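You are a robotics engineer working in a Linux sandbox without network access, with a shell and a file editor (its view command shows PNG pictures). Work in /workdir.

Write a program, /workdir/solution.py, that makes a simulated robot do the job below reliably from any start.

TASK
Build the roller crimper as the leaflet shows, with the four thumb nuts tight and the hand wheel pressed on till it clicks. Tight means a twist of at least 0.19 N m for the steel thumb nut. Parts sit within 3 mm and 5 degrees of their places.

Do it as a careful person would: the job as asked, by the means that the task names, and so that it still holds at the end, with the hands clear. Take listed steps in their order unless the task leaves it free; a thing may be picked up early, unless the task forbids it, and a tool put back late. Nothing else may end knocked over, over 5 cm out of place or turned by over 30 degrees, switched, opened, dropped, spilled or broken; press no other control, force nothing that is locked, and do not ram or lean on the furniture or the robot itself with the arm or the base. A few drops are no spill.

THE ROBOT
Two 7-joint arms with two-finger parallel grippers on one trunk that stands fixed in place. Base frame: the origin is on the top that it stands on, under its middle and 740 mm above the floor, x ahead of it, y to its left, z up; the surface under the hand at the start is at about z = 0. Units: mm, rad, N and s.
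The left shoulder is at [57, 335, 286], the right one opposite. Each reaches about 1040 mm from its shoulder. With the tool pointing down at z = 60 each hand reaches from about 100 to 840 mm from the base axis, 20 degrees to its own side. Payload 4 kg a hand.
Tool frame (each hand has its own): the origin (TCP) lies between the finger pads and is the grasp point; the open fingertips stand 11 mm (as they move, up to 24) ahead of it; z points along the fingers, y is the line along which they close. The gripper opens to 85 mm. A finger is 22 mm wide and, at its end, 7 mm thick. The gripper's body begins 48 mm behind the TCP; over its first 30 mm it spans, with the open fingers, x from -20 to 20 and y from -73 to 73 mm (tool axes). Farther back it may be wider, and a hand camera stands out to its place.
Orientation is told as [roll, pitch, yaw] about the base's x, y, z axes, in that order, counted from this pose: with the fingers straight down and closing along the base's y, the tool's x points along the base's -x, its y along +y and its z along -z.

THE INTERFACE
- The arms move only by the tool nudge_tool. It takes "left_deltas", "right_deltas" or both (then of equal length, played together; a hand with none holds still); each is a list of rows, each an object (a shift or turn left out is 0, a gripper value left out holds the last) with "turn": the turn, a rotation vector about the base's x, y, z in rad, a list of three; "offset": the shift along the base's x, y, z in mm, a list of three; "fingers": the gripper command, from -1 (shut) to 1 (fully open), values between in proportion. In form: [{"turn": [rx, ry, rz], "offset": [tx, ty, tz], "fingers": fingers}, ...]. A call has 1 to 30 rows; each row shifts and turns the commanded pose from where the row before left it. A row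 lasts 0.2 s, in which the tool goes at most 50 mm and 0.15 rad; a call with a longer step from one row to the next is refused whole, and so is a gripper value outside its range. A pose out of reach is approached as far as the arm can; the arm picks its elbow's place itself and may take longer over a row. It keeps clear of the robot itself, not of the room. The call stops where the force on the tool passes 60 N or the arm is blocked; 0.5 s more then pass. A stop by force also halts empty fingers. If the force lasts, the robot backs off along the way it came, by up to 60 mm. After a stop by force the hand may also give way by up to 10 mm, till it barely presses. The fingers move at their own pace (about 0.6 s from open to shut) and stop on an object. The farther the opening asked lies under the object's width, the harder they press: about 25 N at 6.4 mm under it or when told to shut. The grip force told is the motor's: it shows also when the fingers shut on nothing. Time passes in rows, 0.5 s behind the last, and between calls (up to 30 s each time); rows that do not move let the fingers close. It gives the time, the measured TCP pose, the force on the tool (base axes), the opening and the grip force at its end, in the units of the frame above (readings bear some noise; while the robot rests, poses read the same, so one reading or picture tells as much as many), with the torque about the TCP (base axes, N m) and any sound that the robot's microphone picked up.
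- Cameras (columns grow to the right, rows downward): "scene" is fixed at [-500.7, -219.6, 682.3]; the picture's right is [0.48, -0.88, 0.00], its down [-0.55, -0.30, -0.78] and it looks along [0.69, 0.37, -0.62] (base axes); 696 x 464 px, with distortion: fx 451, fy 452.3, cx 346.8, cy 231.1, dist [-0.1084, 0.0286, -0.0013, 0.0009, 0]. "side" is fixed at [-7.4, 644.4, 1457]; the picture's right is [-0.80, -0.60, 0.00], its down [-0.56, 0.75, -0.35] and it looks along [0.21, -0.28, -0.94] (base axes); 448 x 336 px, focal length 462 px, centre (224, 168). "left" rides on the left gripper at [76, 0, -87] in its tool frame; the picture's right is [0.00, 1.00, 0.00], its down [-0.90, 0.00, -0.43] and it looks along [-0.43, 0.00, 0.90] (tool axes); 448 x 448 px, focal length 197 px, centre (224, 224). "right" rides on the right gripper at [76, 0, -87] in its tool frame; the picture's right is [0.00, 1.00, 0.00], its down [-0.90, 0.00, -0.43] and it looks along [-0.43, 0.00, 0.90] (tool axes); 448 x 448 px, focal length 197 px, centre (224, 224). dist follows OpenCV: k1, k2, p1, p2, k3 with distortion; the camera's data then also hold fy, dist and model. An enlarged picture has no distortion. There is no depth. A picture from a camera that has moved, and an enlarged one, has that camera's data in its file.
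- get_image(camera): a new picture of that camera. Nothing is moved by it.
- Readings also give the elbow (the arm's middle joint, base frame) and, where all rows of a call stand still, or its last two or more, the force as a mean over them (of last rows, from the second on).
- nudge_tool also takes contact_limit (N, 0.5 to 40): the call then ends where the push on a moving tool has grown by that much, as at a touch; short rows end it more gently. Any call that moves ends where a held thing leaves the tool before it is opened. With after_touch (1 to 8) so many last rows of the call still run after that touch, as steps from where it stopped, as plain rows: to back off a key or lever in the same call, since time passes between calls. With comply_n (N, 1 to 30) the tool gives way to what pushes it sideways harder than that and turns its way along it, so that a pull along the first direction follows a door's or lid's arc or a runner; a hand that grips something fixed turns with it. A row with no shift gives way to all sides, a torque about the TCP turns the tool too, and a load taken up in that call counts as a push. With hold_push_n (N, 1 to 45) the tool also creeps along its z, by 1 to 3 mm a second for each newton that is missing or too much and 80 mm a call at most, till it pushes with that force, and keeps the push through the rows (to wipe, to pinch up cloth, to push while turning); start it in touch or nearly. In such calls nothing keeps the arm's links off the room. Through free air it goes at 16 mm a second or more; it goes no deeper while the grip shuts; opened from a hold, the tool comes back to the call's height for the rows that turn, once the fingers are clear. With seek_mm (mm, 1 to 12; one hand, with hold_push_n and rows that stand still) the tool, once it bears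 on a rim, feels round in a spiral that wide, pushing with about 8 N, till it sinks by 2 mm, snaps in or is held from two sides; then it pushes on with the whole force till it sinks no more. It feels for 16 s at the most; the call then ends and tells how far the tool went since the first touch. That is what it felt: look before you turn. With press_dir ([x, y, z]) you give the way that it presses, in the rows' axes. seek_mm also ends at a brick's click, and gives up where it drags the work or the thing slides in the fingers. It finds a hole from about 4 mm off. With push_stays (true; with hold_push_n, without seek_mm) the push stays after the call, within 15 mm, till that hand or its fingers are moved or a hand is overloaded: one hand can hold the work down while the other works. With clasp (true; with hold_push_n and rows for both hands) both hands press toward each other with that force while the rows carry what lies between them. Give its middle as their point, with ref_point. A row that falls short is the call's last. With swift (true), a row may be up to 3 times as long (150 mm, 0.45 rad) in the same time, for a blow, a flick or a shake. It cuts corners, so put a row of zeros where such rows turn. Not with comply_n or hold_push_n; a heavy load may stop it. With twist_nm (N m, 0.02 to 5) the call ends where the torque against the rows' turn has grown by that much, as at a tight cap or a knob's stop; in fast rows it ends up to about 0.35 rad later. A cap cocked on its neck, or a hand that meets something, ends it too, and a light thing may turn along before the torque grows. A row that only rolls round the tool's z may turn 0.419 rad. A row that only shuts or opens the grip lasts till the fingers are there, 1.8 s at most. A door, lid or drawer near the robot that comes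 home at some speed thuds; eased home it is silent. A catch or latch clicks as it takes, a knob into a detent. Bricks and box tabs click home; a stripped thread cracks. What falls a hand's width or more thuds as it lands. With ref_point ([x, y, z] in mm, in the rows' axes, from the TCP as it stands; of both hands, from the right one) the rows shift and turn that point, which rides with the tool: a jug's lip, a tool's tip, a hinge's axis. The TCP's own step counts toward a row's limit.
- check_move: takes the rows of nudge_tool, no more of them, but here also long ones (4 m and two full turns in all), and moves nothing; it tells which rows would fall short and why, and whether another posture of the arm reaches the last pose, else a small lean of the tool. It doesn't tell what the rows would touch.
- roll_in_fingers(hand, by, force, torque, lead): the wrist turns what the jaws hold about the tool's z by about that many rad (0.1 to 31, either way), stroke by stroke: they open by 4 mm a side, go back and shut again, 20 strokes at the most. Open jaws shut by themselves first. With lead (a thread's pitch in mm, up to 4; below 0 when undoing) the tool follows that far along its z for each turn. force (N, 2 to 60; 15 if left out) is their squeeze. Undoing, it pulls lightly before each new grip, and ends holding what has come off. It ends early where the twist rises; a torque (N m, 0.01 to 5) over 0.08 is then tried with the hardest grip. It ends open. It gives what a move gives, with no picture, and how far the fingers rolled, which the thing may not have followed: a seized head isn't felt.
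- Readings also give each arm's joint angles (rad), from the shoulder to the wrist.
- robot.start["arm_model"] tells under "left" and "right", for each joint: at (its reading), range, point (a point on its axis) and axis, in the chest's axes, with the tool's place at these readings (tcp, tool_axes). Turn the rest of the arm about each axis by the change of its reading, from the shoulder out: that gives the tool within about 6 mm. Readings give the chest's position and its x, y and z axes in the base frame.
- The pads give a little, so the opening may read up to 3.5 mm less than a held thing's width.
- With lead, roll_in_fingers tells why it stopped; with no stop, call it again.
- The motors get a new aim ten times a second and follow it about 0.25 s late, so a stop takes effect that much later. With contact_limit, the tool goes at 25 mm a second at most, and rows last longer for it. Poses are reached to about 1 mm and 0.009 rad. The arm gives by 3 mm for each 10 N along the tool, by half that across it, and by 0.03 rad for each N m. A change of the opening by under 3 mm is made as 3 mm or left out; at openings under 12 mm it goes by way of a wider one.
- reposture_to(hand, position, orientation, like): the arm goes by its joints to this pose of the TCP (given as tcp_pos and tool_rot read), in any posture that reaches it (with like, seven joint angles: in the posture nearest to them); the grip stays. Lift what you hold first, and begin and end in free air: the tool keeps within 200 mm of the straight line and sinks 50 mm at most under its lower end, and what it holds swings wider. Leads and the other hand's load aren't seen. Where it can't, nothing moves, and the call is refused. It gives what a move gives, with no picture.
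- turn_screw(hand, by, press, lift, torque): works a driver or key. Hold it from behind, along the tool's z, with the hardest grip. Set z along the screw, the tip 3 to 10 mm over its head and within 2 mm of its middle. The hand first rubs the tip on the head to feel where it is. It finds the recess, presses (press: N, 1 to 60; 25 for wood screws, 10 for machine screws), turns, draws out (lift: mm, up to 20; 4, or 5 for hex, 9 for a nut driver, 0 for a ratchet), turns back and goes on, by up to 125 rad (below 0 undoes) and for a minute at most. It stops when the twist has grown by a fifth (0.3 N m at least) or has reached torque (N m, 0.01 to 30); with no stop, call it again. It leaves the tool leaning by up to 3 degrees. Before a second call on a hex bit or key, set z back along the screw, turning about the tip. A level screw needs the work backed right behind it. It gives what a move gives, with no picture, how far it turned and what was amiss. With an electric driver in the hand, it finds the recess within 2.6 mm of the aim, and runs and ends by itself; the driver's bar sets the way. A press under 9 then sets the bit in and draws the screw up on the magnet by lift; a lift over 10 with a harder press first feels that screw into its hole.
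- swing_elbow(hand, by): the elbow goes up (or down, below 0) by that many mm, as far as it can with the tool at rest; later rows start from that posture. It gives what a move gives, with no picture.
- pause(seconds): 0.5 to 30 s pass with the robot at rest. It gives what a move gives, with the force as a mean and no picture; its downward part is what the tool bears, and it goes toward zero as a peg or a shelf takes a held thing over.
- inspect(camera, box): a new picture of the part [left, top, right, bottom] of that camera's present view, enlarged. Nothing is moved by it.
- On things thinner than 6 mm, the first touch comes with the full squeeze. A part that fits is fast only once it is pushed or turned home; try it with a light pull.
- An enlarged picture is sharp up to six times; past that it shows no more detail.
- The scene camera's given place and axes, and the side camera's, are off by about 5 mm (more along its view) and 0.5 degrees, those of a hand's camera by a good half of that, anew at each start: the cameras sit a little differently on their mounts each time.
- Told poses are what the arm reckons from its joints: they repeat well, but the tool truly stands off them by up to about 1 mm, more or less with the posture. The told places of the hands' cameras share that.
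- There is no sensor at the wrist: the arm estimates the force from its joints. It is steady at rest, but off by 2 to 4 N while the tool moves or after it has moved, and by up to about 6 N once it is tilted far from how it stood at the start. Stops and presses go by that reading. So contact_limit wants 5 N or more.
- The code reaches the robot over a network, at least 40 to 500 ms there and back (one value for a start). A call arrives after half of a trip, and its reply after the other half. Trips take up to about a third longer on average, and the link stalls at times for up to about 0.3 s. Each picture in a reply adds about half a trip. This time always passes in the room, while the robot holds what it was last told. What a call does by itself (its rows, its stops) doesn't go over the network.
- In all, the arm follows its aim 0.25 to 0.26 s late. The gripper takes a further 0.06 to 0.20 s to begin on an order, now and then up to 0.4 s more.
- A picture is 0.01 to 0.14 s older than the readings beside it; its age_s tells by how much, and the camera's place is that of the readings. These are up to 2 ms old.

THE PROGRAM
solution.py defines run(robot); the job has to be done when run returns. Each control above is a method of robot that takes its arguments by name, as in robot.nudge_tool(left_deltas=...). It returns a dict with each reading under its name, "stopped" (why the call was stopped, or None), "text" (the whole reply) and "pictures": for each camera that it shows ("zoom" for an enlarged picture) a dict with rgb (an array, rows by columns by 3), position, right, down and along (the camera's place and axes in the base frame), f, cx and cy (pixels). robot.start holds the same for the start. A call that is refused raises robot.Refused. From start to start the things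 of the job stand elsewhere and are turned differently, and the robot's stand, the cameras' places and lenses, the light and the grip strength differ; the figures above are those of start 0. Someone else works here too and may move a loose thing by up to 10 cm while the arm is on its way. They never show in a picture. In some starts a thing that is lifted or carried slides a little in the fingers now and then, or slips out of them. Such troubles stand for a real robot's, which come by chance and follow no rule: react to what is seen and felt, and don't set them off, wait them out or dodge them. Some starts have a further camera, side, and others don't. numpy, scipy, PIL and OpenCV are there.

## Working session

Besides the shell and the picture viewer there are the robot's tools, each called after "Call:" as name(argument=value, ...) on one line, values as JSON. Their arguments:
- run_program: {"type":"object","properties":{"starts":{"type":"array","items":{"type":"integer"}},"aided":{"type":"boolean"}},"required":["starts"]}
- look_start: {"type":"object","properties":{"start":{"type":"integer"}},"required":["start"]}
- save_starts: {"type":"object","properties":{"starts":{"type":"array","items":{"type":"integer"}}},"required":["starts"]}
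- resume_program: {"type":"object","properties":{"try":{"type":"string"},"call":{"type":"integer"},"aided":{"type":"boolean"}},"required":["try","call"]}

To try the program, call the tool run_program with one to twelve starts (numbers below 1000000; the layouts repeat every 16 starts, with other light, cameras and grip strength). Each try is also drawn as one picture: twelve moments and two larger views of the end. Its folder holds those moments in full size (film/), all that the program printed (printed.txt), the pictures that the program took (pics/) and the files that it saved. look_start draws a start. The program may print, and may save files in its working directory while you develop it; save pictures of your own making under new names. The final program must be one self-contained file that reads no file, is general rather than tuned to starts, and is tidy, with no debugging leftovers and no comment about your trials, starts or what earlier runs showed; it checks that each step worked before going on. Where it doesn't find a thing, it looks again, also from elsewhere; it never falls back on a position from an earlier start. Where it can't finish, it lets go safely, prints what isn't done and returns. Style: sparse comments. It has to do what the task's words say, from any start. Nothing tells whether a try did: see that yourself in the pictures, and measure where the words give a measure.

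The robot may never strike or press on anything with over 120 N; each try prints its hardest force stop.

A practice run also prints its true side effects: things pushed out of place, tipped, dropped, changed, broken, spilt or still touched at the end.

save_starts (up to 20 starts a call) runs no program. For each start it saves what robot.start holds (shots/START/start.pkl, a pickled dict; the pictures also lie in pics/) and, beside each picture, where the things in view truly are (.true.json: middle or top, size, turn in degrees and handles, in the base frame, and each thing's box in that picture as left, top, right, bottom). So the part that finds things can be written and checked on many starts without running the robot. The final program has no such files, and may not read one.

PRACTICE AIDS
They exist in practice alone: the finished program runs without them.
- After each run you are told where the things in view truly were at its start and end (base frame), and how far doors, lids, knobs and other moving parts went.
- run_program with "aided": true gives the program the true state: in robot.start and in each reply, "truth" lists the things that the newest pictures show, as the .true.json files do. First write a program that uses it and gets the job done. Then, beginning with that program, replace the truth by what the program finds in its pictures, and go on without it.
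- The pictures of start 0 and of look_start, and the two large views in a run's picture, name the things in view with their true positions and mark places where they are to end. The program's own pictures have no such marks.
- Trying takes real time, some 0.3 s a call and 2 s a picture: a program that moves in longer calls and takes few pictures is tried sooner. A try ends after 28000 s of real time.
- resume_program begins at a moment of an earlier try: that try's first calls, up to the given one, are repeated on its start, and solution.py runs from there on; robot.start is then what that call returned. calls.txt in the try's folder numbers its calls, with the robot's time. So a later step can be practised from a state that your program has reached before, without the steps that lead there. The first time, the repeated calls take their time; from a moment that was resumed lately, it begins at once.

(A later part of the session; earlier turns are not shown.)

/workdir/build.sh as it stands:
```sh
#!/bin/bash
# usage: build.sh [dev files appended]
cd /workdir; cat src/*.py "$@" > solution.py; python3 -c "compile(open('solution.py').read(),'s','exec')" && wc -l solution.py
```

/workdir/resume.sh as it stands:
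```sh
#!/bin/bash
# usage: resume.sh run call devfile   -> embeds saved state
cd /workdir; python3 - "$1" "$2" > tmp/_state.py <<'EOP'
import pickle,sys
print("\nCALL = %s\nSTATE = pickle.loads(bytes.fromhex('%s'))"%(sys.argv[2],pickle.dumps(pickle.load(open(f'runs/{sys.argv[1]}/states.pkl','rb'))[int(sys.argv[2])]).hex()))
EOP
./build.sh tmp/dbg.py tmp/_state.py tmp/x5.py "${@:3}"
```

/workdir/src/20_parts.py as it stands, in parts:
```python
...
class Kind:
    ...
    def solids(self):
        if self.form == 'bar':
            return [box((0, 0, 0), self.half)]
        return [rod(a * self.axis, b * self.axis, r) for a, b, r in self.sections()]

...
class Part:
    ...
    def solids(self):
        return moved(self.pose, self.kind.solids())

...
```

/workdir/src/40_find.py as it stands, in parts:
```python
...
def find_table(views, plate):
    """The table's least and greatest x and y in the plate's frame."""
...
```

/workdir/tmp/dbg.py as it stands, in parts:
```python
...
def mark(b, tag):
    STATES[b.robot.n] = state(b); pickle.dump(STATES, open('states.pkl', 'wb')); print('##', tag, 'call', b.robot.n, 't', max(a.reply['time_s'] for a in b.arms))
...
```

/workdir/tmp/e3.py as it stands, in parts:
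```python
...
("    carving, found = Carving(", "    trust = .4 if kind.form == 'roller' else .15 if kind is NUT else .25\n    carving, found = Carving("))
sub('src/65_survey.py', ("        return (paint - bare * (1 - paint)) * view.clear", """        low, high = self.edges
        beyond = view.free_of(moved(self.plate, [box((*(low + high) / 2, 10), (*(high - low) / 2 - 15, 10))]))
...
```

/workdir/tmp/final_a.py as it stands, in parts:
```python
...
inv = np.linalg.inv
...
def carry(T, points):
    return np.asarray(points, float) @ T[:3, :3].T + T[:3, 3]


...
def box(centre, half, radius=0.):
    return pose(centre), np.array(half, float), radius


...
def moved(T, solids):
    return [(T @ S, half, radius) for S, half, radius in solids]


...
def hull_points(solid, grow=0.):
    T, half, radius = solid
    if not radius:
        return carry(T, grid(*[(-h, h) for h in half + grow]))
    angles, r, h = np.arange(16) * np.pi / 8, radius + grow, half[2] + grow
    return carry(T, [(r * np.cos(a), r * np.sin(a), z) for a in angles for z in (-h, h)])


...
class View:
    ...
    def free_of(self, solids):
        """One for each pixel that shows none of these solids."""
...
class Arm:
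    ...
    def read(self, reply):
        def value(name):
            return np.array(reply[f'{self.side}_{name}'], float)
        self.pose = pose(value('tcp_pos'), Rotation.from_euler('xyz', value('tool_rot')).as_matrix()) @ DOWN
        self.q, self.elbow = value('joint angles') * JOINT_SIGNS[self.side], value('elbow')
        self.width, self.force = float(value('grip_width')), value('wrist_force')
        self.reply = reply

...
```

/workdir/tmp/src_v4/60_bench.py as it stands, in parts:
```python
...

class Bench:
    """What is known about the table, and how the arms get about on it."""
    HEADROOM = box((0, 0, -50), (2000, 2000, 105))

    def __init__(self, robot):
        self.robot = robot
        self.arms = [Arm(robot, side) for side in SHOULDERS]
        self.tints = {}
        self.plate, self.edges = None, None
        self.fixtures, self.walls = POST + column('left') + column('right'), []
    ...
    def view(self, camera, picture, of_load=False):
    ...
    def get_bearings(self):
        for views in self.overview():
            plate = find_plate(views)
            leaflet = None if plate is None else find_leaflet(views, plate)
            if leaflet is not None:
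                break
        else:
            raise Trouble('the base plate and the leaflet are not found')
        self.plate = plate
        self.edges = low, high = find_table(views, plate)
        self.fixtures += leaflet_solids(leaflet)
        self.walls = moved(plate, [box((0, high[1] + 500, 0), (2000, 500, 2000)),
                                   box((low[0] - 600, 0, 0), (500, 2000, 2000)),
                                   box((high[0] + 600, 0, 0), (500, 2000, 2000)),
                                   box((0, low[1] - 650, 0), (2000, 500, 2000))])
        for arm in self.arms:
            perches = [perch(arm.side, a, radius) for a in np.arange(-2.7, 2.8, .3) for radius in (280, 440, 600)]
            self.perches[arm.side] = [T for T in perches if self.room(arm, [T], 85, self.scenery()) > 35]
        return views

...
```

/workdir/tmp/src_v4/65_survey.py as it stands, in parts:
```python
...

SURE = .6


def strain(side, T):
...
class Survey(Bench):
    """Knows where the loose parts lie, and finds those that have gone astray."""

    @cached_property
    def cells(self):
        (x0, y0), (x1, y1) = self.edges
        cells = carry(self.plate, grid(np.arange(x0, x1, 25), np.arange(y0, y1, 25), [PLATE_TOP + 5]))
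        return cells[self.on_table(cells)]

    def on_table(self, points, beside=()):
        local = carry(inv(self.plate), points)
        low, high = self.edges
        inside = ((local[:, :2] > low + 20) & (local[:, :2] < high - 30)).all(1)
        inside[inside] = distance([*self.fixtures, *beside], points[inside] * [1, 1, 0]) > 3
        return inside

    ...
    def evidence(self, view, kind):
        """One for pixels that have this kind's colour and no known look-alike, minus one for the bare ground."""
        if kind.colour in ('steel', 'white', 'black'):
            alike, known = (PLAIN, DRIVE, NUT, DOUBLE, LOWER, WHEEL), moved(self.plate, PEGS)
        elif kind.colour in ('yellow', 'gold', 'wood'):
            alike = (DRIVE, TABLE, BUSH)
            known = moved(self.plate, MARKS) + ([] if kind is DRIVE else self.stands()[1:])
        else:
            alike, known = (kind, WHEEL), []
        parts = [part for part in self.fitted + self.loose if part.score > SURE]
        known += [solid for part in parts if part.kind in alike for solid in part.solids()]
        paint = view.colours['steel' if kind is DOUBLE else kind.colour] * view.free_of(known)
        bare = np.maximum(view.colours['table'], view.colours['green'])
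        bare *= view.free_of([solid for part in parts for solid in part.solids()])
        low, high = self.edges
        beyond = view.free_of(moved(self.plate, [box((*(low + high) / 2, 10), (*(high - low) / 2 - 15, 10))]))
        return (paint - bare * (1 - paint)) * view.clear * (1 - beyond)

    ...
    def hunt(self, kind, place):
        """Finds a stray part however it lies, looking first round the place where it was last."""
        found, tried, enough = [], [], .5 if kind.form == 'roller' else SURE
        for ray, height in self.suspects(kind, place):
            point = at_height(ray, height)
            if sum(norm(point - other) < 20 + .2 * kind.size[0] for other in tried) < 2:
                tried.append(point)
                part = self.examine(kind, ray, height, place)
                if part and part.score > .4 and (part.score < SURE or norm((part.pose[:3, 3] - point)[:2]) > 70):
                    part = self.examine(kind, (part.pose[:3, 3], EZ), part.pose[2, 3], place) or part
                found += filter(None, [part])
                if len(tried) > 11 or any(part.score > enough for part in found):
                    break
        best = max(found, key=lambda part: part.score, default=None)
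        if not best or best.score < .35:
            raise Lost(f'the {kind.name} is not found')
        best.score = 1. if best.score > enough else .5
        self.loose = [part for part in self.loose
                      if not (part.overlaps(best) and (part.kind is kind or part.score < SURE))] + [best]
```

```bash
cd /workdir && cat src/70_handle.py
```

```text
# ---------------------------------------------------------------- taking and setting down

def lean(T):
    return np.arccos(np.clip(abs(T[2, 2]), 0, 1))


def over(T):
    return shift(z=20) @ T @ shift(z=-100)


def squared(grasp, ideal):
    """A part's pose in the tool's frame after the closing fingers have centred it and squared it to them."""
    return pose(grasp[:3, 3] * [1, 0, 1], (turn(rotvec(grasp @ inv(ideal)) * EY) @ ideal)[:3, :3])


@dataclass
class Plan:
    """A way to pick a part up; a useful one brings it to a seat or turns it toward upright."""
    cost: float
    arm: Arm
    part: Part
    grasp: np.ndarray
    span: float
    use: str
    useful: bool = False
    back: np.ndarray = None
    opening: float = 85

    @property
    def tool(self):
        return self.part.pose @ self.grasp

    @property
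    def hover(self):
        return shift(*self.back) @ self.tool


class Handling(Survey):
    """Picks parts up and knows how they lie in the hand."""

    def __init__(self, robot):
        super().__init__(robot)
        self.tried = []

    def afloat(self, T, widths):
        """Whether the hand at this pose is clear of the table, the plate and the cradles."""
        ground = [TABLETOP, *self.stands()]
        return min(spacing(ground, hand(round(width), corners=True), T) for width in widths) > .8

    def delivery(self, arm, kind, grasp, width, seats, least=.3):
        """The easiest way to bring a part, held so, to one of the seats: (cost, seat, spin) or None."""
        options, least, scenery = [], least + 4.5 * (kind is WHEEL), self.scenery()
        for seat, spin in itertools.product(seats, kind.symmetries()):
            T = self.plate @ seat @ spin @ grasp
            cost = strain(arm.side, T) + 3 * lean(T) if lean(T) < .65 and width < 60 else np.inf
            if cost < np.inf:
                cost += strain(arm.side, facing(arm.side, T[:3, 3])) if kind is NUT else 0
                options.append((cost, seat, spin, T))
        for cost, seat, spin, T in sorted(options, key=lambda option: option[0])[:12]:
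            poses = [shift(z=rise) @ T for rise in (0, 20, 45, STUD_TOP + 45 - seat[2, 3])]
            if cost < np.inf and self.room(arm, poses, width + 6, scenery) > least:
                return cost, seat, spin
        return None

    def approach(self, plan, others):
        """Settles how far back the hand starts and how wide it opens; gives what that adds to the cost."""
        arm, body, rigid = plan.arm, beads(plan.part.solids()), self.fixtures + self.built()
        if self.room(arm, [plan.tool], plan.span + 4, others) < 1 or not self.afloat(plan.tool, [plan.span]):
            return np.inf
        for _ in range(4):
            if self.room(arm, [plan.hover], plan.span + 14, rigid) > 14 and \
                    spacing(rigid, body, shift(*plan.back)) > 12:
                break
            plan.back = 1.25 * plan.back
        steps = np.linspace(0, 1, int(norm(plan.back) / 25) + 2) ** 1.5
        poses = [shift(*k * plan.back) @ plan.tool for k in steps]
        if min(spacing(rigid, body, shift(*k * plan.back)) for k in steps) < min(spacing(rigid, body), 0) - 1.5:
            return np.inf
        for spare in (22, 14, 8, 4):
            plan.opening = min(plan.span + spare, 85)
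            room = self.room(arm, poses, plan.opening, others) if self.afloat(plan.tool, [plan.opening]) else 0
            if room > spare / 2:
                break
        if room < 1 or strain(arm.side, plan.hover) == np.inf:
            return np.inf
        shoulder = SHOULDERS[self.other(arm).side]
        to_fixtures = self.room(arm, poses, plan.span, self.fixtures)
        to_other_arm = self.room(arm, [plan.tool, plan.hover], 40, [rod(shoulder, shoulder + 400 * EZ, 55)])
        return .3 * max(16 - room - spare / 2, 0) + .5 * max(14 - to_fixtures, 0) + .12 * max(70 - to_other_arm, 0)

    def plan(self, part):
        """The best way to pick a part up, or None."""
        kind, options, best = part.kind, [], None
        threaded = spacing(self.built(), beads(part.solids())) < -1.5
        for (grasp, width, cost, use), arm in itertools.product(grasps(part), self.arms):
            plan = Plan(cost + 6 * (not part.upright and use != 'turn'), arm, part, grasp, width, use, use == 'turn')
            T = plan.tool
            plan.back = (EZ if threaded else -T[:3, 2]) * (125 if kind.size[0] > 100 else 82) / max(-T[2, 2], .7)
            plan.cost += strain(arm.side, T)
            if plan.cost < np.inf:
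                apart = [gap(other, T) for side, other in self.tried if side == arm.side]
                plan.cost += 4 * sum(mm < 10 and angle < .3 for mm, angle in apart)
                options.append(plan)
        others, seats = self.scenery(but=part), self.vacant(kind)
        for plan in sorted(options, key=lambda plan: plan.cost):
            if best and plan.cost > best.cost - .3:
                break
            plan.cost += self.approach(plan, others)
            if plan.cost < (best.cost if best else np.inf) and part.upright and plan.use == 'lift':
                way = self.delivery(plan.arm, kind, plan.grasp, plan.span, seats)
                plan.cost, plan.useful = plan.cost + (way[0] if way else 6), bool(way)
            if plan.cost < (best.cost if best else np.inf):
                best = plan
        return best

    def measure(self, arm, part):
        """A close look at a loose part; False if it is not where it was."""
        kind, margin = part.kind, 14 + .1 * part.kind.size[0]
        view = self.look(arm, part.solids(), margin)
        found = matches(view, kind, part.pose[:3, 3], margin, .2)[:1] if part.upright else []
        view.hide(self.built())
        yaws = np.arange(-4, 5) * 2 / kind.size[0]
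        if part.upright:
            special = {WHEEL: np.arange(0, 2 * np.pi, .07), DRIVE: np.r_[yaws, yaws + np.pi], NUT: [0], BUSH: [0]}
            yaws = special.get(kind, yaws)
        poses = [about(T[:3, 3], turn(yaw * EZ)) @ T for T in [part.pose] + [T for _, T in found] for yaw in yaws]
        T = sweep([view], kind, poses, grid(np.arange(-7, 8), np.arange(-7, 8), [0]), 1)[0]
        spread = [3, 3, .5, .02, .02, .05] if part.askew else [5, 5, .01, 1e-4, 1e-4, .08 if len(yaws) > 1 else 1e-4]
        swept, kept = (fit([view], kind.outline, start, spread, 1.5) for start in (T, part.pose))
        vague = not part.upright or kind.form == 'roller'
        best = kept if part.score == 1 and vague and kept.share > swept.share - .15 else swept
        T, share, _ = either_way_up(view, best, spread) if kind is NUT else best
        if part.upright and (pointing(view, kind, T) if kind in (DRIVE, WHEEL) else T[:3, 0] @ part.pose[:3, 0]) < 0:
            T = T @ turn(np.pi * EZ)
        trace(self, 'fitted', view, kind, T, share, found and found[0][0], T[:3, 3] - part.pose[:3, 3])  #dbg
        if share < (.42 if part.score == 1 or (found and found[0][0] > .5) else .6):
            return False
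        part.pose, part.score = T, 1.
        return True

    def take(self, plan):
        """Picks a part up from just above it; False if that did not work."""
        arm, part = plan.arm, plan.part
        arm.line(blend(plan.tool, plan.hover, .55), width=plan.opening)
        arm.aim = arm.pose
        for limit in (7, 10):
            if gap(arm.pose, plan.tool)[0] > 3:
                arm.line(plan.tool, 4, contact_limit=limit)
        if gap(arm.pose, plan.tool)[0] > 3:
            return False
        arm.grip(0)
        tell(arm, 'shut')  #dbg
        if not -4 < arm.width - plan.span < (7 if plan.use == 'drag' else 5 if part.askew else 2.5):
            arm.grip(plan.opening)
            return False
        if plan.use == 'drag':
            self.drag(plan)
            return False
        if part.kind.cradled:
            self.cradles.setdefault(part.kind, part.cradle())
        self.loose.remove(part)
        arm.part, arm.span, self.setbacks = part, plan.span, 0
        arm.grasp = squared(inv(arm.pose) @ part.pose, inv(plan.grasp))
        if part.kind is WHEEL and gap(part.pose, self.plate @ SEATS[WHEEL][0])[0] < 14:
            arm.line(shift(*25 * self.plate[:3, 0]) @ arm.aim, 4)
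        arm.line(shift(z=12 if part.kind.cradled else 4) @ arm.aim, 6)
        return True

    def drag(self, plan):
        """Pulls a hemmed-in part, gripped by its end, toward the open."""
        def gain(way):
            room = self.room(arm, [shift(*k * way) @ arm.aim for k in (.5, 1)], plan.opening, others)
            return spacing(others + self.stands()[1:], body, shift(*way)) - 100 * (room < 0) - .1 * abs(way @ axis)

        arm, others, axis = plan.arm, self.scenery(but=plan.part), plan.part.pose[:3, 0]
        body = beads(plan.part.solids())
        way = max((carry(turn(a * EZ), (40, 0, 4)) for a in np.arange(16) * np.pi / 8), key=gain)
        arm.line(shift(*way) @ arm.aim, 4, contact_limit=20)
        tell(arm, f'dragged {way}')  #dbg
        arm.grip(plan.opening)
        plan.part.pose = shift(*way) @ plan.part.pose

    def in_hand(self, arm):
        """Measures how the part lies in the fingers, where it may have slid."""
        kind, T, axes = arm.part.kind, arm.held, arm.pose[:3, :3].T
        view = self.look(arm, moved(T, kind.solids()), 12, of_load=True)
        spin = 1e-4 if kind.form == 'ring' else .015
        near = sweep([view], kind, [T], grid(np.arange(-4, 4.1, .5), (-.7, 0, .7), [0]) @ axes, .7)[0]
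        near = fit([view], kind.outline, near, [2, 2, .6, .005, .01, spin], 1.5, T)
        tilted = [arm.pose @ turn(a * min(2 / kind.size[0], .05) * EY) @ arm.grasp for a in range(-8, 9)]
        slid = sweep([view], kind, tilted, grid(np.arange(-10, 11), [0], np.arange(-6, 11)) @ axes, 1)[0]
        slid = fit([view], kind.outline, slid, [2, 2, 2, .01, .03, spin], 1.5, T)
        for tag, f in (('in hand', near), ('slid', slid)):  #dbg
            trace(self, tag, view, kind, f.pose, f.share, (inv(T) @ f.pose)[:3, 3], 1000 * rotvec(inv(T) @ f.pose))  #dbg
        # One view tells little of how far off a small part is.
        aside = norm(np.cross((slid.pose - near.pose)[:3, 3], unit(T[:3, 3] - view.eye)))
        best = slid if slid.share > near.share + .1 and (kind.form != 'ring' or aside > 1 or near.share < .4) else near
        if best.share > .4:
            arm.grasp = inv(arm.pose) @ best.pose

    def fetch(self, kind):
        """Returns an arm that holds a part of this kind; one that has fallen or lies on the plate goes first."""
        def urgency(part):
            return 20 * (not part.upright or part.pose[2, 3] > kind.rest + 4) + 5 * min(part.score, .8)

        for _ in range(4):
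            plans = list(filter(None, (self.plan(part) for part in self.loose if part.kind is kind)))
            if not plans:
                self.loose = [part for part in self.loose if part.kind is not kind]
                raise Lost(f'the {kind.name} is out of reach')
            plan = min(plans, key=lambda plan: plan.cost - urgency(plan.part))
            arm, part, hover = plan.arm, plan.part, plan.hover
            print('plan', kind.name, arm.side, part.pose[:3, 3].round(), round(plan.cost, 2), round(lean(plan.tool), 2), plan.opening, plan.use, plan.useful, plan.grasp[:3, 3].round())  #dbg
            self.tried.append((arm.side, plan.tool))
            with self.visit(arm, hover, plan.tool, plan.opening):
                if not self.measure(arm, part):
                    break
                apart, angle = gap(plan.hover, hover)
                if apart < 8 and angle < .15:
                    if self.take(plan):
                        return arm
                    break
            self.tried.pop()
        self.loose.remove(part)
        raise Astray(f'the {kind.name} could not be picked up where it lay', part.pose[:3, 3])

    def free_places(self, arm):
        """Poses on the open table in which this arm can set its part down, the most helpful first."""
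        def awkward(cell):
            reach = max(abs(norm((cell - shoulder)[:2]) - 430) for shoulder in SHOULDERS.values())
            return reach + .6 * norm(cell - self.plate[:3, 3]) + 2 * max(-cell[0], 0)

        kind, scenery, body = arm.part.kind, self.scenery(), beads(arm.part.kind.solids())
        room = distance(scenery + self.stands(), self.cells)
        cells = [(awkward(cell) - min(gap, 110), cell) for cell, gap in zip(self.cells, room)
                 if gap > 40 + kind.half[0] / 2 and distance(self.fixtures, cell[None] + 90 * EZ)[0] > 80]
        cells = [cell for _, cell in sorted(cells, key=lambda item: item[0])[:80:2]]
        ups = [kind.face(-(turn(tilt * EY) @ arm.grasp)[2, :3]) for tilt in (0, .6, -.6)]
        for up in sorted({tuple(up.round(3)): up for up in reversed(ups)}.values(),
                         key=lambda up: kind.turns(up) + (arm.grasp[2, :3] @ up) / 2):
            rest = kind.laid(np.eye(4), 0, up)
            for i, cell in enumerate(cells):
                places = [shift(*cell[:2]) @ turn(yaw * EZ) @ rest for yaw in CLOCK]
                places = [T for T in places if spacing(scenery + self.stands(), body, T) > 25]
                for place in sorted(places, key=lambda T: strain(arm.side, T @ inv(arm.grasp)))[i % 3:][:1]:
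                    T = place @ inv(arm.grasp)
                    if strain(arm.side, T) < np.inf and self.afloat(shift(z=1.5) @ T, [arm.span]) and \
                            self.room(arm, [T, over(T)], arm.span + 10, scenery) > 12:
                        yield place

    def set_down(self, arm, place):
        goal = place @ inv(arm.grasp)
        with self.visit(arm, over(goal), goal):
            arm.line(shift(z=20) @ goal)
            for limit in (6, 9, 12):
                if arm.pose[2, 3] > goal[2, 3] + 2.5:
                    arm.line(shift(z=-12) @ goal, 3, contact_limit=limit)
            tell(arm, f'set down {arm.pose[2, 3] - goal[2, 3]:.1f}')  #dbg
            sure = not arm.part.askew and abs(arm.pose[2, 3] - goal[2, 3]) < 4
            part = arm.let_go(12)
        if not sure:
            raise Astray(f'the {part.kind.name} needs a new look', place[:3, 3])
        self.loose.append(Part(part.kind, part.kind.tidy(place)))

    def pass_on(self, arm):
        """Sets the part down where a new grip helps it on, or else wherever there is room."""
        kind, places = arm.part.kind, []
        for place in itertools.islice(self.free_places(arm), 30):
            if self.way(arm, over(place @ inv(arm.grasp)), alone=True):
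                places.append(place)
                plan = self.plan(Part(kind, kind.tidy(place)))
                if plan and plan.useful:
                    print('pass on', place[:3, 3], place[2, :3])  #dbg
                    return self.set_down(arm, place)
        if not places:
            raise Trouble(f'there is no place to put the {kind.name} down')
        self.set_down(arm, places[0])

    def release_below(self, arm):
        """Lowers the part till it touches whatever is under it, and leaves it there."""
        above = arm.aim
        arm.line(shift(z=-arm.held[2, 3]) @ above, 4, contact_limit=8)
        arm.let_go(12)
        arm.line(above)
```

```bash
cd /workdir && cat src/80_job.py; cat tmp/x5.py; cat tmp/x6.py; cat tmp/dbg.py
```

```text
# ---------------------------------------------------------------- the job

def entry(kind, seat):
    """How far above its seat a part is when it meets the studs, pins or grooves."""
    if kind.form == 'roller':
        return kind.half[1]
    return (PIN_TOP if kind in (TABLE, STOP) else STUD_TOP) - seat[2, 3] + kind.half[2]


class Job(Handling):

    def __init__(self, robot):
        super().__init__(robot)
        self.lead = None

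    def sight_plate(self, arm):
        """The plate's pose as this hand's camera sees it from where it is."""
        view = self.look(arm, moved(self.plate, [SLAB]), 5)
        view.hide([solid for part in self.fitted + self.loose for solid in part.solids()])
        T, share, _ = fit([view], plate_outline, self.plate, [2, 2, .01, 1e-5, 1e-5, .01], 2.5)
        d = inv(self.plate) @ T  #dbg
        trace(self, 'plate', view, None, T, share, d[:2, 3], 1000 * rotvec(d)[2:])  #dbg
        return T if share > .5 else self.plate

    def insert(self, arm, target, height):
        """Lowers the held part onto its target; height is where it must find its way in."""
        def left():
            return (inv(target) @ arm.held)[2, 3]

        def lower(limit):
            arm.line(shift(z=depth - 3 - left()) @ arm.aim, 3, contact_limit=limit)
            tell(arm, f'  on {(inv(target) @ arm.held)[:3, 3]}')  #dbg

        def caught():
            off = (arm.held - target)[:3, 3] * [1, 1, 0]
            if kind.form == 'roller' or norm(off) < 2.5:
                return True
            play = arm.nudge(7 * unit(off))
            tell(arm, f'  wiggle {off} {play}')  #dbg
            arm.nudge(-7 * unit(off))
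            return play < 3

        kind = arm.part.kind
        depth = height - 3.5 if kind is NUT else 2
        around = [(2 * np.cos(a), 2 * np.sin(a)) for a in np.arange(4) * np.pi / 2]
        for x, y in [(0, 0), *([(x, 0) for x in (2, -2, 4, -4)] if kind.form == 'roller' else around)]:
            goal = target @ shift(x, y) @ inv(arm.held) @ arm.aim
            arm.line(shift(z=height + 4) @ goal, 10)
            arm.line(shift(z=height - 8 if kind is NUT else -1.5) @ goal, 2 if kind is NUT else 4, contact_limit=8)
            tell(arm, f'insert {x:.1f} {y:.1f} left {(inv(target) @ arm.held)[:3, 3]}')  #dbg
            for _ in range(3):
                if left() > depth:
                    lower(12)
                before = left()
                if depth < before < height + 3:
                    arm.push(8, -EZ, seek_mm=2)
                    tell(arm, f'  seek {(inv(target) @ arm.held)[:3, 3]}')  #dbg
                if left() < depth + .5 and caught():
                    return
                if not depth + .5 < left() < before - 1.5:
                    break
            arm.line(shift(z=height + 4 - left()) @ arm.aim, 10)
        raise Trouble(f'the {kind.name} does not go on')

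    def centre(self, arm, axis):
        """Feels for both ends of a seated roller's end play and leaves it in the middle."""
        raised, ends = shift(z=3) @ arm.pose, []
        for side in (1, -1):
            arm.line(raised, 2, rest=2)
            arm.line(shift(*7 * side * axis) @ raised, .7, contact_limit=5)
            ends.append((arm.pose - raised)[:3, 3] @ axis)
            tell(arm, f'  end {ends[-1]:.1f}')  #dbg
        middle = shift(*np.mean(ends) * axis) @ raised
        arm.line(middle, 2, rest=3)
        arm.line(shift(z=-4) @ middle, 1, contact_limit=8)
        tell(arm, f'  middle {(arm.pose - middle)[:3, 3] @ axis:.1f}')  #dbg

    def tighten(self, arm, target, rise):
        """Runs down a nut that sits so far above its target, turns it as hard as the fingers can and tests it."""
        def roll(by, torque):
            nonlocal rolled
            top = max(rise - rolled / (2 * np.pi), 0) + NUT.half[2]
            arm.line(facing(arm.side, carry(target, (0, 0, top - NUT.bite + fingertip(NUT.size[0]))), -1.3))
            arm.use('roll_in_fingers', by=by, force=20, torque=torque, lead=1)
            rolled += arm.reply['fingers rolled']
            if arm.reply['stopped'] or by < 7: print(f'   rolled {rolled:.1f} of {rise:.1f} q {arm.q}', torque, arm.reply['stopped'])  #dbg
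            return 'torque' in (arm.reply['stopped'] or '')

        rolled = 0
        for _ in range(4):
            for _ in range(6 if rolled < 30 else 2):
                if roll(7.5, .3):
                    break
            roll(1.5, .45)
            if roll(1, .25) and rolled > 2 * np.pi * (rise - 3):
                return
        raise Astray('a thumb nut does not come tight', target[:3, 3])

    def press_on(self, arm, target):
        """Slides the wheel over the drive roller's stub and presses until it clicks."""
        def left():
            return (inv(target) @ arm.held)[0, 3]

        out = target[:3, 0]
        goal = target @ inv(arm.held) @ arm.aim
        arm.line(shift(*17 * out) @ goal, 10)
        arm.line(shift(*-3 * out) @ goal, 2, contact_limit=7)
        tell(arm, f'wheel {(inv(target) @ arm.held)[:3, 3]}')  #dbg
        if left() > 6:
            arm.push(10, -out, seek_mm=5)
            tell(arm, f'seek {(inv(target) @ arm.held)[:3, 3]}')  #dbg
        for force in (15, 19, 22, 26, 31, 38):
            if 'heard' in arm.reply['text'] or not -12 < left() < 8:
                break
            arm.push(force, -out, 8)
            tell(arm, f'press {force} {(inv(target) @ arm.held)[:3, 3]}')  #dbg
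        if 'heard' not in arm.reply['text'] or left() > 8:
            arm.line(shift(*(20 - left()) * out) @ arm.aim, 4)
            raise Trouble('the hand wheel does not click on')
        # The press has bent the arm and taken up the roller's end play; both are undone.
        back = arm.nudge(max(arm.force @ out / 2.5, 1.5) * out)
        for _ in range(16):
            if back < 1.5:
                back += arm.nudge(out)
        tell(arm, f'settled {(inv(target) @ arm.held)[:3, 3]}')  #dbg

    def seen_seated(self, arm, part):
        kind = part.kind
        view = self.look(arm, part.solids(), 12)
        view.hide(self.built())
        T = sweep([view], kind, [part.pose], grid(*[np.arange(-4, 5)] * 2, [0]), 1)[0]
        T, share, _ = fit([view], kind.outline, T, [2, 2, 1, .01, .01, 1e-4 if kind.form == 'ring' else .02], 1.5)
        d = inv(part.pose) @ T  #dbg
        trace(self, 'confirm', view, kind, T, share, d[:3, 3], 1000 * rotvec(d))  #dbg
        return share > .45 and gap(T, part.pose)[0] < 6

    def claim(self, kind):
        """Takes care of a part that is found lying in a vacant seat; False if there is none."""
        for part, seat in itertools.product(self.loose, self.vacant(kind)):
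            target = self.plate @ seat
            off = inv(target) @ part.pose
            rise = np.clip(off[2, 3], 0, entry(kind, seat)) if kind is NUT else 0
            if part.kind is kind and kind is not WHEEL and norm(off[:3, 3] - rise * EZ) < 3.5 and off[2, 2] > .98 and \
                    (kind.form == 'ring' or abs(off[0, 0]) > .99):
                print('claim', off[:3, 3])  #dbg
                self.loose.remove(part)
                if kind is NUT:
                    top = target[:3, 3] + 70 * EZ
                    arm = min(self.arms, key=lambda arm: strain(arm.side, facing(arm.side, top)))
                    with self.visit(arm, facing(arm.side, top, -1.3), facing(arm.side, target[:3, 3]), 35):
                        self.tighten(arm, self.sight_plate(arm) @ seat, rise)
                self.fitted.append(Part(kind, target))
                return True
        return False

    def deliver(self, arm, seat, spin):
        """Brings the held part to a seat and fits it there."""
        kind = arm.part.kind
        goal = self.plate @ seat @ spin @ inv(arm.grasp)
        height, top = entry(kind, seat), STUD_TOP + 28 - seat[2, 3] + kind.half[2]
        if kind is WHEEL:
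            height, goal = -4, shift(*24 * self.plate[:3, 0]) @ goal
        with self.visit(arm, shift(z=top) @ goal, goal):
            arm.line(shift(z=height + 12) @ goal, 20, rest=1)
            self.in_hand(arm)
            if not self.delivery(arm, kind, inv(arm.grasp), arm.span, [seat], -2):
                return
            target = self.sight_plate(arm) @ seat @ spin
            if kind is WHEEL:
                self.press_on(arm, target)
            else:
                self.insert(arm, target, height)
            if kind.form == 'roller':
                self.centre(arm, self.plate[:3, 0])
            arm.let_go(10 if kind is NUT else 8)
            if kind is NUT:
                self.tighten(arm, target, (inv(target) @ arm.held)[2, 3])
        part = Part(kind, self.plate @ seat)
        if kind not in (NUT, WHEEL) and not self.seen_seated(arm, part):
            raise Astray(f'the {kind.name} is not seen in its seat', part.pose[:3, 3])
        self.fitted.append(part)

    def advance(self, kind):
        """Fits one part, or at least brings it a step nearer to that."""
        arm = next((arm for arm in self.arms if arm.part), None)
        if not arm:
            if self.lead is not None or not any(part.kind is kind for part in self.loose):
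                self.hunt(kind, self.plate[:3, 3] if self.lead is None else self.lead)
                self.lead = None
            if self.claim(kind):
                return
            arm = self.fetch(kind)
        promising = arm.part.upright and self.setbacks < 2
        way = promising and self.delivery(arm, kind, inv(arm.grasp), arm.span, self.vacant(kind))
        if way:
            self.deliver(arm, *way[1:])
        else:
            self.pass_on(arm)

    def step(self, kind):
        """Fills the seats of one kind of part."""
        losses = 0
        for _ in range(14 + 3 * kind.count):
            if not self.vacant(kind):
                return
            try:
                mark(self, kind.name)  #dbg
                self.advance(kind)
            except (Trouble, self.robot.Refused) as trouble:
                print(f'Trying again: {trouble}.')
                self.lead = None if isinstance(trouble, Lost) else getattr(trouble, 'place', self.lead)
                self.setbacks += 1
                losses += isinstance(trouble, Lost)
                if losses > 3:
                    break
        if self.vacant(kind):
            raise Trouble(f'the {kind.name} could not be fitted')

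    def prepare(self):
        for view in self.get_bearings():
            self.note(view)
        for arm in self.arms:
            self.calibrate(arm)
        self.take_stock()

    def finish(self):
        """Sets down what is still held, and takes the hands well away from the work."""
        for arm in self.arms:
            if arm.part:
                with self.despite_trouble():
                    self.pass_on(arm)
            if arm.part:
                with self.despite_trouble():
                    self.release_below(arm)
            if self.plate is not None:
                with self.despite_trouble():
                    self.park(arm, self.built())

    @contextmanager
    def despite_trouble(self):
        try:
            yield
        except (Trouble, self.robot.Refused) as trouble:
            print(f'While finishing: {trouble}.')


def run(robot):
    job = Job(robot)
    try:
        job.prepare()
        for kind in SEATS:
            job.step(kind)
        print('The roller crimper is built.')
    except (Trouble, robot.Refused) as trouble:
        undone = [kind.name for kind in SEATS if job.plate is None or job.vacant(kind)]
        print(f'Stopped: {trouble}. Not fitted: {", ".join(undone)}.')
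    job.finish()


def logged(b, work):
    import contextlib, traceback
    with open('log.txt', 'w', buffering=1) as f, contextlib.redirect_stdout(f):
        try: work(); print('DONE')
        except Exception as e: traceback.print_exc(file=f); print('FAILED', repr(e))
    dump(b)
    L = open('log.txt').read().split('\n')
    print('\n'.join([l[:90] for l in L if l.startswith('Trying')][:4] + L[-2:-1]))
def run(robot):
    b = Job(Counted(robot))
    logged(b, lambda: (b.prepare(), [b.step(k) for k in SEATS], b.finish()))


def run(robot):
    b = Job(Counted(robot, CALL)); restore(b, STATE)
    logged(b, lambda: ([b.step(k) for k in SEATS], b.finish()))


import pickle, time
np.set_printoptions(suppress=True, precision=2, linewidth=170)
LOG = []
def tell(arm, tag):
    r = arm.reply
    print('  ', tag, r['time_s'], 'err', (arm.pose[:3,3]-arm.aim[:3,3]).round(1), (1000*rotvec(arm.pose@inv(arm.aim))).round(), 'z', arm.pose[2,3], 'F', arm.force, 'w', arm.width, (r['stopped'] or '')[:110], [l for l in r['text'].split('\n') if not l.startswith(('left', 'right', 'chest', 'time', 'stopped'))] or '')
def trace(b, tag, v, kind, T, *info):
    print('  ', tag, len(LOG), *[np.round(i, 2) if not isinstance(i, (str, list)) else i for i in info])
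    png = None if LOG and getattr(v, 'logged', None) is not None else cv2.imencode('.png', v.rgb.astype(np.uint8))[1].tobytes()
    if png: v.logged = len(LOG)
    LOG.append(dict(tag=tag, kind=kind and kind.name, T=T, info=info, png=png, src=v.logged, view=dict(told=v.told, pose=v.pose, f=v.f, centre=v.centre, bulge=v.bulge, size=v.size, table=v.table, blind=list(v.blind))))
def dump(b):
    pickle.dump(LOG, open('log.pkl', 'wb'))
def state(b):
    return dict(plate=b.plate, edges=b.edges, fixtures=list(b.fixtures), walls=b.walls, perches=b.perches, cradles={k.name: pk(s) for k, s in b.cradles.items()}, tints=b.tints,
        arms=[(a.mount, a.part and pk(a.part), a.grasp, a.span, a.aim) for a in b.arms], lead=b.lead, mishaps=list(b.tried),
        loose=[pk(p) for p in b.loose], fitted=[pk(p) for p in b.fitted])
def pk(p): return p.kind.name, p.pose, p.score, p.askew
def unpk(t): return Part({k.name: k for k in [*SEATS, CRADLE, SADDLE]}[t[0]], *t[1:])
def restore(b, s):
    K = {k.name: k for k in SEATS}
    b.plate, b.edges, b.fixtures, b.walls, b.tints = s['plate'], s['edges'], s['fixtures'], s['walls'], s['tints']
    b.loose, b.fitted = ([unpk(t) for t in s[key]] for key in ('loose', 'fitted'))
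    for a, (m, n, g, w, aim) in zip(b.arms, s['arms']):
        a.mount, a.part, a.grasp, a.span, a.aim = m, n and (Part(K[n], np.eye(4)) if isinstance(n, str) else unpk(n)), g, w, aim
    b.cradles = {K[n]: unpk(c) if isinstance(c[0], str) else Part(SADDLE if 'wheel' in n else CRADLE, CRADLE.laid(c[0], 0, EZ)) for n, c in s.get('cradles', {}).items()}; b.perches = s['perches']; b.lead = s.get('lead'); b.tried = s.get('mishaps', [])
class Counted:
    def __init__(self, robot, n=0): self.robot, self.n, self.start, self.Refused = robot, n, robot.start, robot.Refused
    def __getattr__(self, name):
        def call(**k):
            self.n += 1
            return getattr(self.robot, name)(**k)
        return call
STATES = {}
def mark(b, tag):
    STATES[b.robot.n] = state(b); pickle.dump(STATES, open('states.pkl', 'wb')); print('##', tag, 'call', b.robot.n, 't', max(a.reply['time_s'] for a in b.arms))
CASES = []
def snapshot(b, kind, views, point, source):
    CASES.append(dict(kind=kind.name, state=state(b), point=point, source=source, truth=None, at=len(LOG),
        views=[dict(png=cv2.imencode('.png', v.rgb.astype(np.uint8))[1].tobytes(), told=v.told, pose=v.pose, f=v.f, centre=v.centre, bulge=v.bulge, size=v.size, table=v.table, blind=list(v.blind)) for v in views]))
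    pickle.dump(CASES, open('cases.pkl', 'wb'))
```

```bash
cd /workdir && cp -r src tmp/src_v5 && python3 - <<'EOF'
import re
p='src/65_survey.py'; s=open(p).read()
s=s.replace('''    """Knows where the loose parts lie, and finds those that have gone astray."""

''','''    """Knows where the loose parts lie, and finds those that have gone astray."""
    rim = RIM

''')
s=s.replace('''SURE = .6
''','''SURE = .6
RIM = 30  # Searches leave out this strip along the table's edges at first, as walls and floor mimic parts.
''')
s=s.replace('''inside = ((local[:, :2] > low + 20) & (local[:, :2] < high - 30)).all(1)''','''inside = ((local[:, :2] > low + self.rim / 1.5) & (local[:, :2] < high - self.rim)).all(1)''')
s=s.replace('''beyond = view.free_of(moved(self.plate, [box((*(low + high) / 2, 10), (*(high - low) / 2 - 15, 10))]))''','''beyond = view.free_of(moved(self.plate, [box((*(low + high) / 2, 10), (*(high - low - self.rim) / 2, 10))]))''')
s=s.replace('''        best.score = 1. if best.score > enough else .5
''','''        best.score = 1. if best.score > enough else .5
        back = max(carry(inv(self.plate), hull_points(solid))[:, 1].max() for solid in best.solids())
        if back > self.edges[1, 1] - RIM:
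            self.walls[0], = moved(self.plate, [wall(back + 1)])
''')
open(p,'w').write(s)
p='src/60_bench.py'; s=open(p).read()
s=s.replace('''class Bench:
''','''def wall(y):
    return box((0, y + 500, 0), (2000, 500, 2000))


class Bench:
''')
s=s.replace('''moved(plate, [box((0, high[1] + 500, 0), (2000, 500, 2000)),
                                   box((low[0] - 600, 0, 0), (500, 2000, 2000)),''','''moved(plate, [wall(high[1]), box((low[0] - 600, 0, 0), (500, 2000, 2000)),''')
s=s.replace("self.edges = low, high = find_table(views, plate)","self.edges = low, high = find_table(views, plate)")
open(p,'w').write(s)
p='src/80_job.py'; s=open(p).read()
s=s.replace('''                return
            try:
                mark(''','''                return
            self.rim = 0 if losses % 2 else RIM
            try:
                mark(''')
open(p,'w').write(s)
EOF
diff -r src tmp/src_v5; grep -n '##\|Trying' runs/043_start121/log.txt | tail -30
```

```text
diff -r src/60_bench.py tmp/src_v5/60_bench.py
5,8d4
< def wall(y):
<     return box((0, y + 500, 0), (2000, 500, 2000))
< 
< 
147c143,144
<         self.walls = moved(plate, [wall(high[1]), box((low[0] - 600, 0, 0), (500, 2000, 2000)),
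---
>         self.walls = moved(plate, [box((0, high[1] + 500, 0), (2000, 500, 2000)),
>                                    box((low[0] - 600, 0, 0), (500, 2000, 2000)),
diff -r src/65_survey.py tmp/src_v5/65_survey.py
6d5
< RIM = 30  # Searches leave out this strip along the table's edges at first, as walls and floor mimic parts.
19d17
<     rim = RIM
30c28
<         inside = ((local[:, :2] > low + self.rim / 1.5) & (local[:, :2] < high - self.rim)).all(1)
---
>         inside = ((local[:, :2] > low + 20) & (local[:, :2] < high - 30)).all(1)
100c98
<         beyond = view.free_of(moved(self.plate, [box((*(low + high) / 2, 10), (*(high - low - self.rim) / 2, 10))]))
---
>         beyond = view.free_of(moved(self.plate, [box((*(low + high) / 2, 10), (*(high - low) / 2 - 15, 10))]))
241,243d238
<         back = max(carry(inv(self.plate), hull_points(solid))[:, 1].max() for solid in best.solids())
<         if back > self.edges[1, 1] - RIM:
<             self.walls[0], = moved(self.plate, [wall(back + 1)])
diff -r src/80_job.py tmp/src_v5/80_job.py
208d207
<             self.rim = 0 if losses % 2 else RIM
5:## lower bearing block call 22 t 74.2
9:Trying again: the lower bearing block could not be picked up where it lay.
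10:## lower bearing block call 30 t 91.1
32:## lower bearing block call 62 t 164.7
43:## plain roller call 81 t 202.8
85:## double bearing block call 130 t 361.6
95:## double bearing block call 146 t 391.8
104:## drive roller call 163 t 425.2
118:## bearing cap call 186 t 469.8
127:## bearing cap call 203 t 500.8
132:Trying again: the bearing cap slipped out of the fingers.
133:## bearing cap call 212 t 523.0
147:## bearing cap call 238 t 586.6
156:## spring bush call 255 t 619.2
165:## spring bush call 274 t 670.0
174:## spring bush call 291 t 705.3
183:## spring bush call 308 t 742.0
188:Trying again: the spring bush slipped out of the fingers.
189:## spring bush call 317 t 771.1
214:Trying again: the spring bush is not found.
215:## spring bush call 363 t 886.5
240:Trying again: the spring bush is not found.
241:## spring bush call 410 t 1001.8
260:Trying again: the spring bush is not found.
261:## spring bush call 447 t 1096.7
286:Trying again: the spring bush is not found.
```

```bash
cd /workdir && ./resume.sh 043_start121 363 tmp/x6.py
```

```text
2239 solution.py
```

Call:
resume_program(try="043_start121", call=363)

```text
start 121: the program ran to its end; ended at 1265 s after 143 calls; force stops 0; side effects: none; picture: runs/044_start121/film.png
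truly, at the start (base frame, mm): lower bearing block middle [297.0, -382.0, 13.0], turned -154.0 degrees; lower bearing block middle [445.0, -266.0, 13.0], turned -140.0 degrees; plain roller middle [288.0, 351.0, 23.0], turned -94.0 degrees; double bearing block middle [219.0, 12.0, 15.0], turned -104.0 degrees; double bearing block middle [484.0, 77.0, 15.0], turned 164.0 degrees; drive roller middle [388.0, 421.0, 23.0], turned -90.0 degrees; bearing cap middle [192.0, -219.0, 14.0], turned -8.0 degrees; bearing cap middle [313.0, -169.0, 14.0], turned 117.0 degrees; spring bush middle [341.0, -100.0, 8.0], turned 47.0 degrees; spring bush middle [291.0, -78.0, 8.0], turned -3.0 degrees; spring bush middle [627.0, -204.0, 8.0], turned -126.0 degrees; spring bush middle [388.0, -344.0, 8.0], turned -166.0 degrees; feed table middle [495.0, 480.0, 20.0], turned -4.0 degrees; depth stop middle [522.0, 601.0, 26.0], turned 6.0 degrees; steel thumb nut middle [164.0, -322.0, 7.0], turned 81.0 degrees; steel thumb nut middle [336.0, -39.0, 7.0], turned 159.0 degrees
truly, at the end (base frame, mm): lower bearing block middle [367.0, 27.0, 23.0], turned -90.0 degrees; lower bearing block middle [367.0, 273.0, 23.0], turned -90.0 degrees; plain roller middle [368.0, 150.0, 35.0], turned -180.0 degrees; double bearing block middle [367.0, 273.0, 51.0], turned -90.0 degrees; double bearing block middle [368.0, 27.0, 51.0], turned 90.0 degrees; drive roller middle [368.0, 140.0, 65.0], turned -180.0 degrees; bearing cap middle [368.0, 272.0, 80.0], turned -90.0 degrees; bearing cap middle [368.0, 28.0, 80.0], turned 90.0 degrees; spring bush middle [393.0, 28.0, 102.0], turned 58.0 degrees; spring bush middle [738.0, -286.0, 7.0], turned -140.0 degrees; spring bush middle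 [343.0, 28.0, 102.0], turned -114.0 degrees; feed table middle [495.0, 480.0, 20.0], turned -4.0 degrees; depth stop middle [522.0, 601.0, 26.0], turned 6.0 degrees; steel thumb nut middle [164.0, -322.0, 7.0], turned 81.0 degrees; steel thumb nut middle [336.0, -39.0, 7.0], turned 159.0 degrees; steel thumb nut middle [508.0, -141.0, 7.0], turned -162.0 degrees
Trying again: the spring bush is not found.
Trying again: the spring bush is out of reach.
Trying again: the spring bush is not found.
Trying again: the spring bush is out of reach.
FAILED Trouble('the spring bush could not be fitted')
```

```bash
cd /workdir && cut -c1-200 runs/044_start121/log.txt | grep -v overview | head -60
```

```text
## spring bush call 363 t 886.8
Trying again: the spring bush is not found.
## spring bush call 401 t 980.8
   wide 22 [-55.92 430.97   7.  ] -0.01
   wide 23 [-58.56 431.91   5.  ] 0.06
unwind left [-0.79 -0.07 -0.64  1.81 -0.04  1.39  0.08]
   wide 24 [-58.56 431.91   5.  ] 0.21
   examine 25 spring bush 0.22 [0.29 0.02 0.02] [-70.71 477.44   8.03] [-1.  0. -0.] 
   examine 26 spring bush 0.22 [0.29 0.02 0.02] [-70.71 477.44   8.03] [-1.  0. -0.] 
   examine 27 spring bush 0.22 [0.29 0.02 0.02] [-70.71 477.44   8.03] [-1.  0. -0.] 
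   wide 28 [ 736.08 -286.97    9.  ] 0.99
   wide 29 [ 737.69 -286.21    7.  ] 1.98
   wide 30 [ 737.69 -286.21    7.  ] 2.98
   examine 31 spring bush 0.9 [0.86 0.99 0.99] [ 737.64 -285.9     8.32] [-1.  0.  0.] 
   examine 32 spring bush 0.9 [0.86 0.99 0.99] [ 737.64 -285.9     8.32] [-1.  0.  0.] 
   examine 33 spring bush 0.9 [0.86 0.99 0.99] [ 737.64 -285.9     8.32] [-1.  0.  0.] 
Trying again: the spring bush is out of reach.
## spring bush call 431 t 1062.3
Trying again: the spring bush is not found.
## spring bush call 468 t 1163.3
   wide 55 [-58.3  194.16   5.  ] 0.16
   wide 56 [-58.3  194.16   5.  ] 0.46
   wide 57 [-58.3  194.16   5.  ] 0.46
   examine 58 spring bush 0.15 [ 0.29 -0.06 -0.06] [-59.42 183.82   5.45] [ 0.98  0.   -0.18] askew
   examine 59 spring bush 0.15 [ 0.29 -0.06 -0.06] [-59.42 183.82   5.45] [ 0.98  0.   -0.18] askew
   examine 60 spring bush 0.15 [ 0.29 -0.06 -0.06] [-59.42 183.82   5.45] [ 0.98  0.   -0.18] askew
   wide 62 [-58.59 433.21   7.  ] 0.27
   wide 63 [-61.23 434.16   5.  ] 0.65
   wide 64 [-58.59 433.21   7.  ] 1.03
   examine 65 spring bush 0.17 [0.22 0.03 0.03] [-62.9  473.94   7.98] [-1.  0.  0.] 
   examine 66 spring bush 0.17 [0.22 0.03 0.03] [-62.9  473.94   7.98] [-1.  0.  0.] 
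   examine 67 spring bush 0.17 [0.22 0.03 0.03] [-62.9  473.94   7.98] [-1.  0.  0.] 
   wide 68 [ 736.03 -286.8     9.  ] 0.99
   wide 69 [ 737.64 -286.04    7.  ] 1.99
   wide 70 [ 737.64 -286.04    7.  ] 2.98
   examine 71 spring bush 0.84 [0.78 0.99 0.99] [ 737.57 -285.81    8.2 ] [-1. -0.  0.] 
   examine 72 spring bush 0.84 [0.78 0.99 0.99] [ 737.57 -285.81    8.2 ] [-1. -0.  0.] 
   examine 73 spring bush 0.84 [0.78 0.99 0.99] [ 737.57 -285.81    8.2 ] [-1. -0.  0.] 
Trying again: the spring bush is out of reach.
Traceback (most recent call last):
  File "solution.py", line 2227, in logged
    try: work(); print('DONE')
         ~~~~^^
  File "solution.py", line 2239, in <lambda>
    logged(b, lambda: ([b.step(k) for k in SEATS], b.finish()))
                        ~~~~~~^^^
  File "solution.py", line 2135, in step
    raise Trouble(f'the {kind.name} could not be fitted')
<run_path>.Trouble: the spring bush could not be fitted
FAILED Trouble('the spring bush could not be fitted')
```

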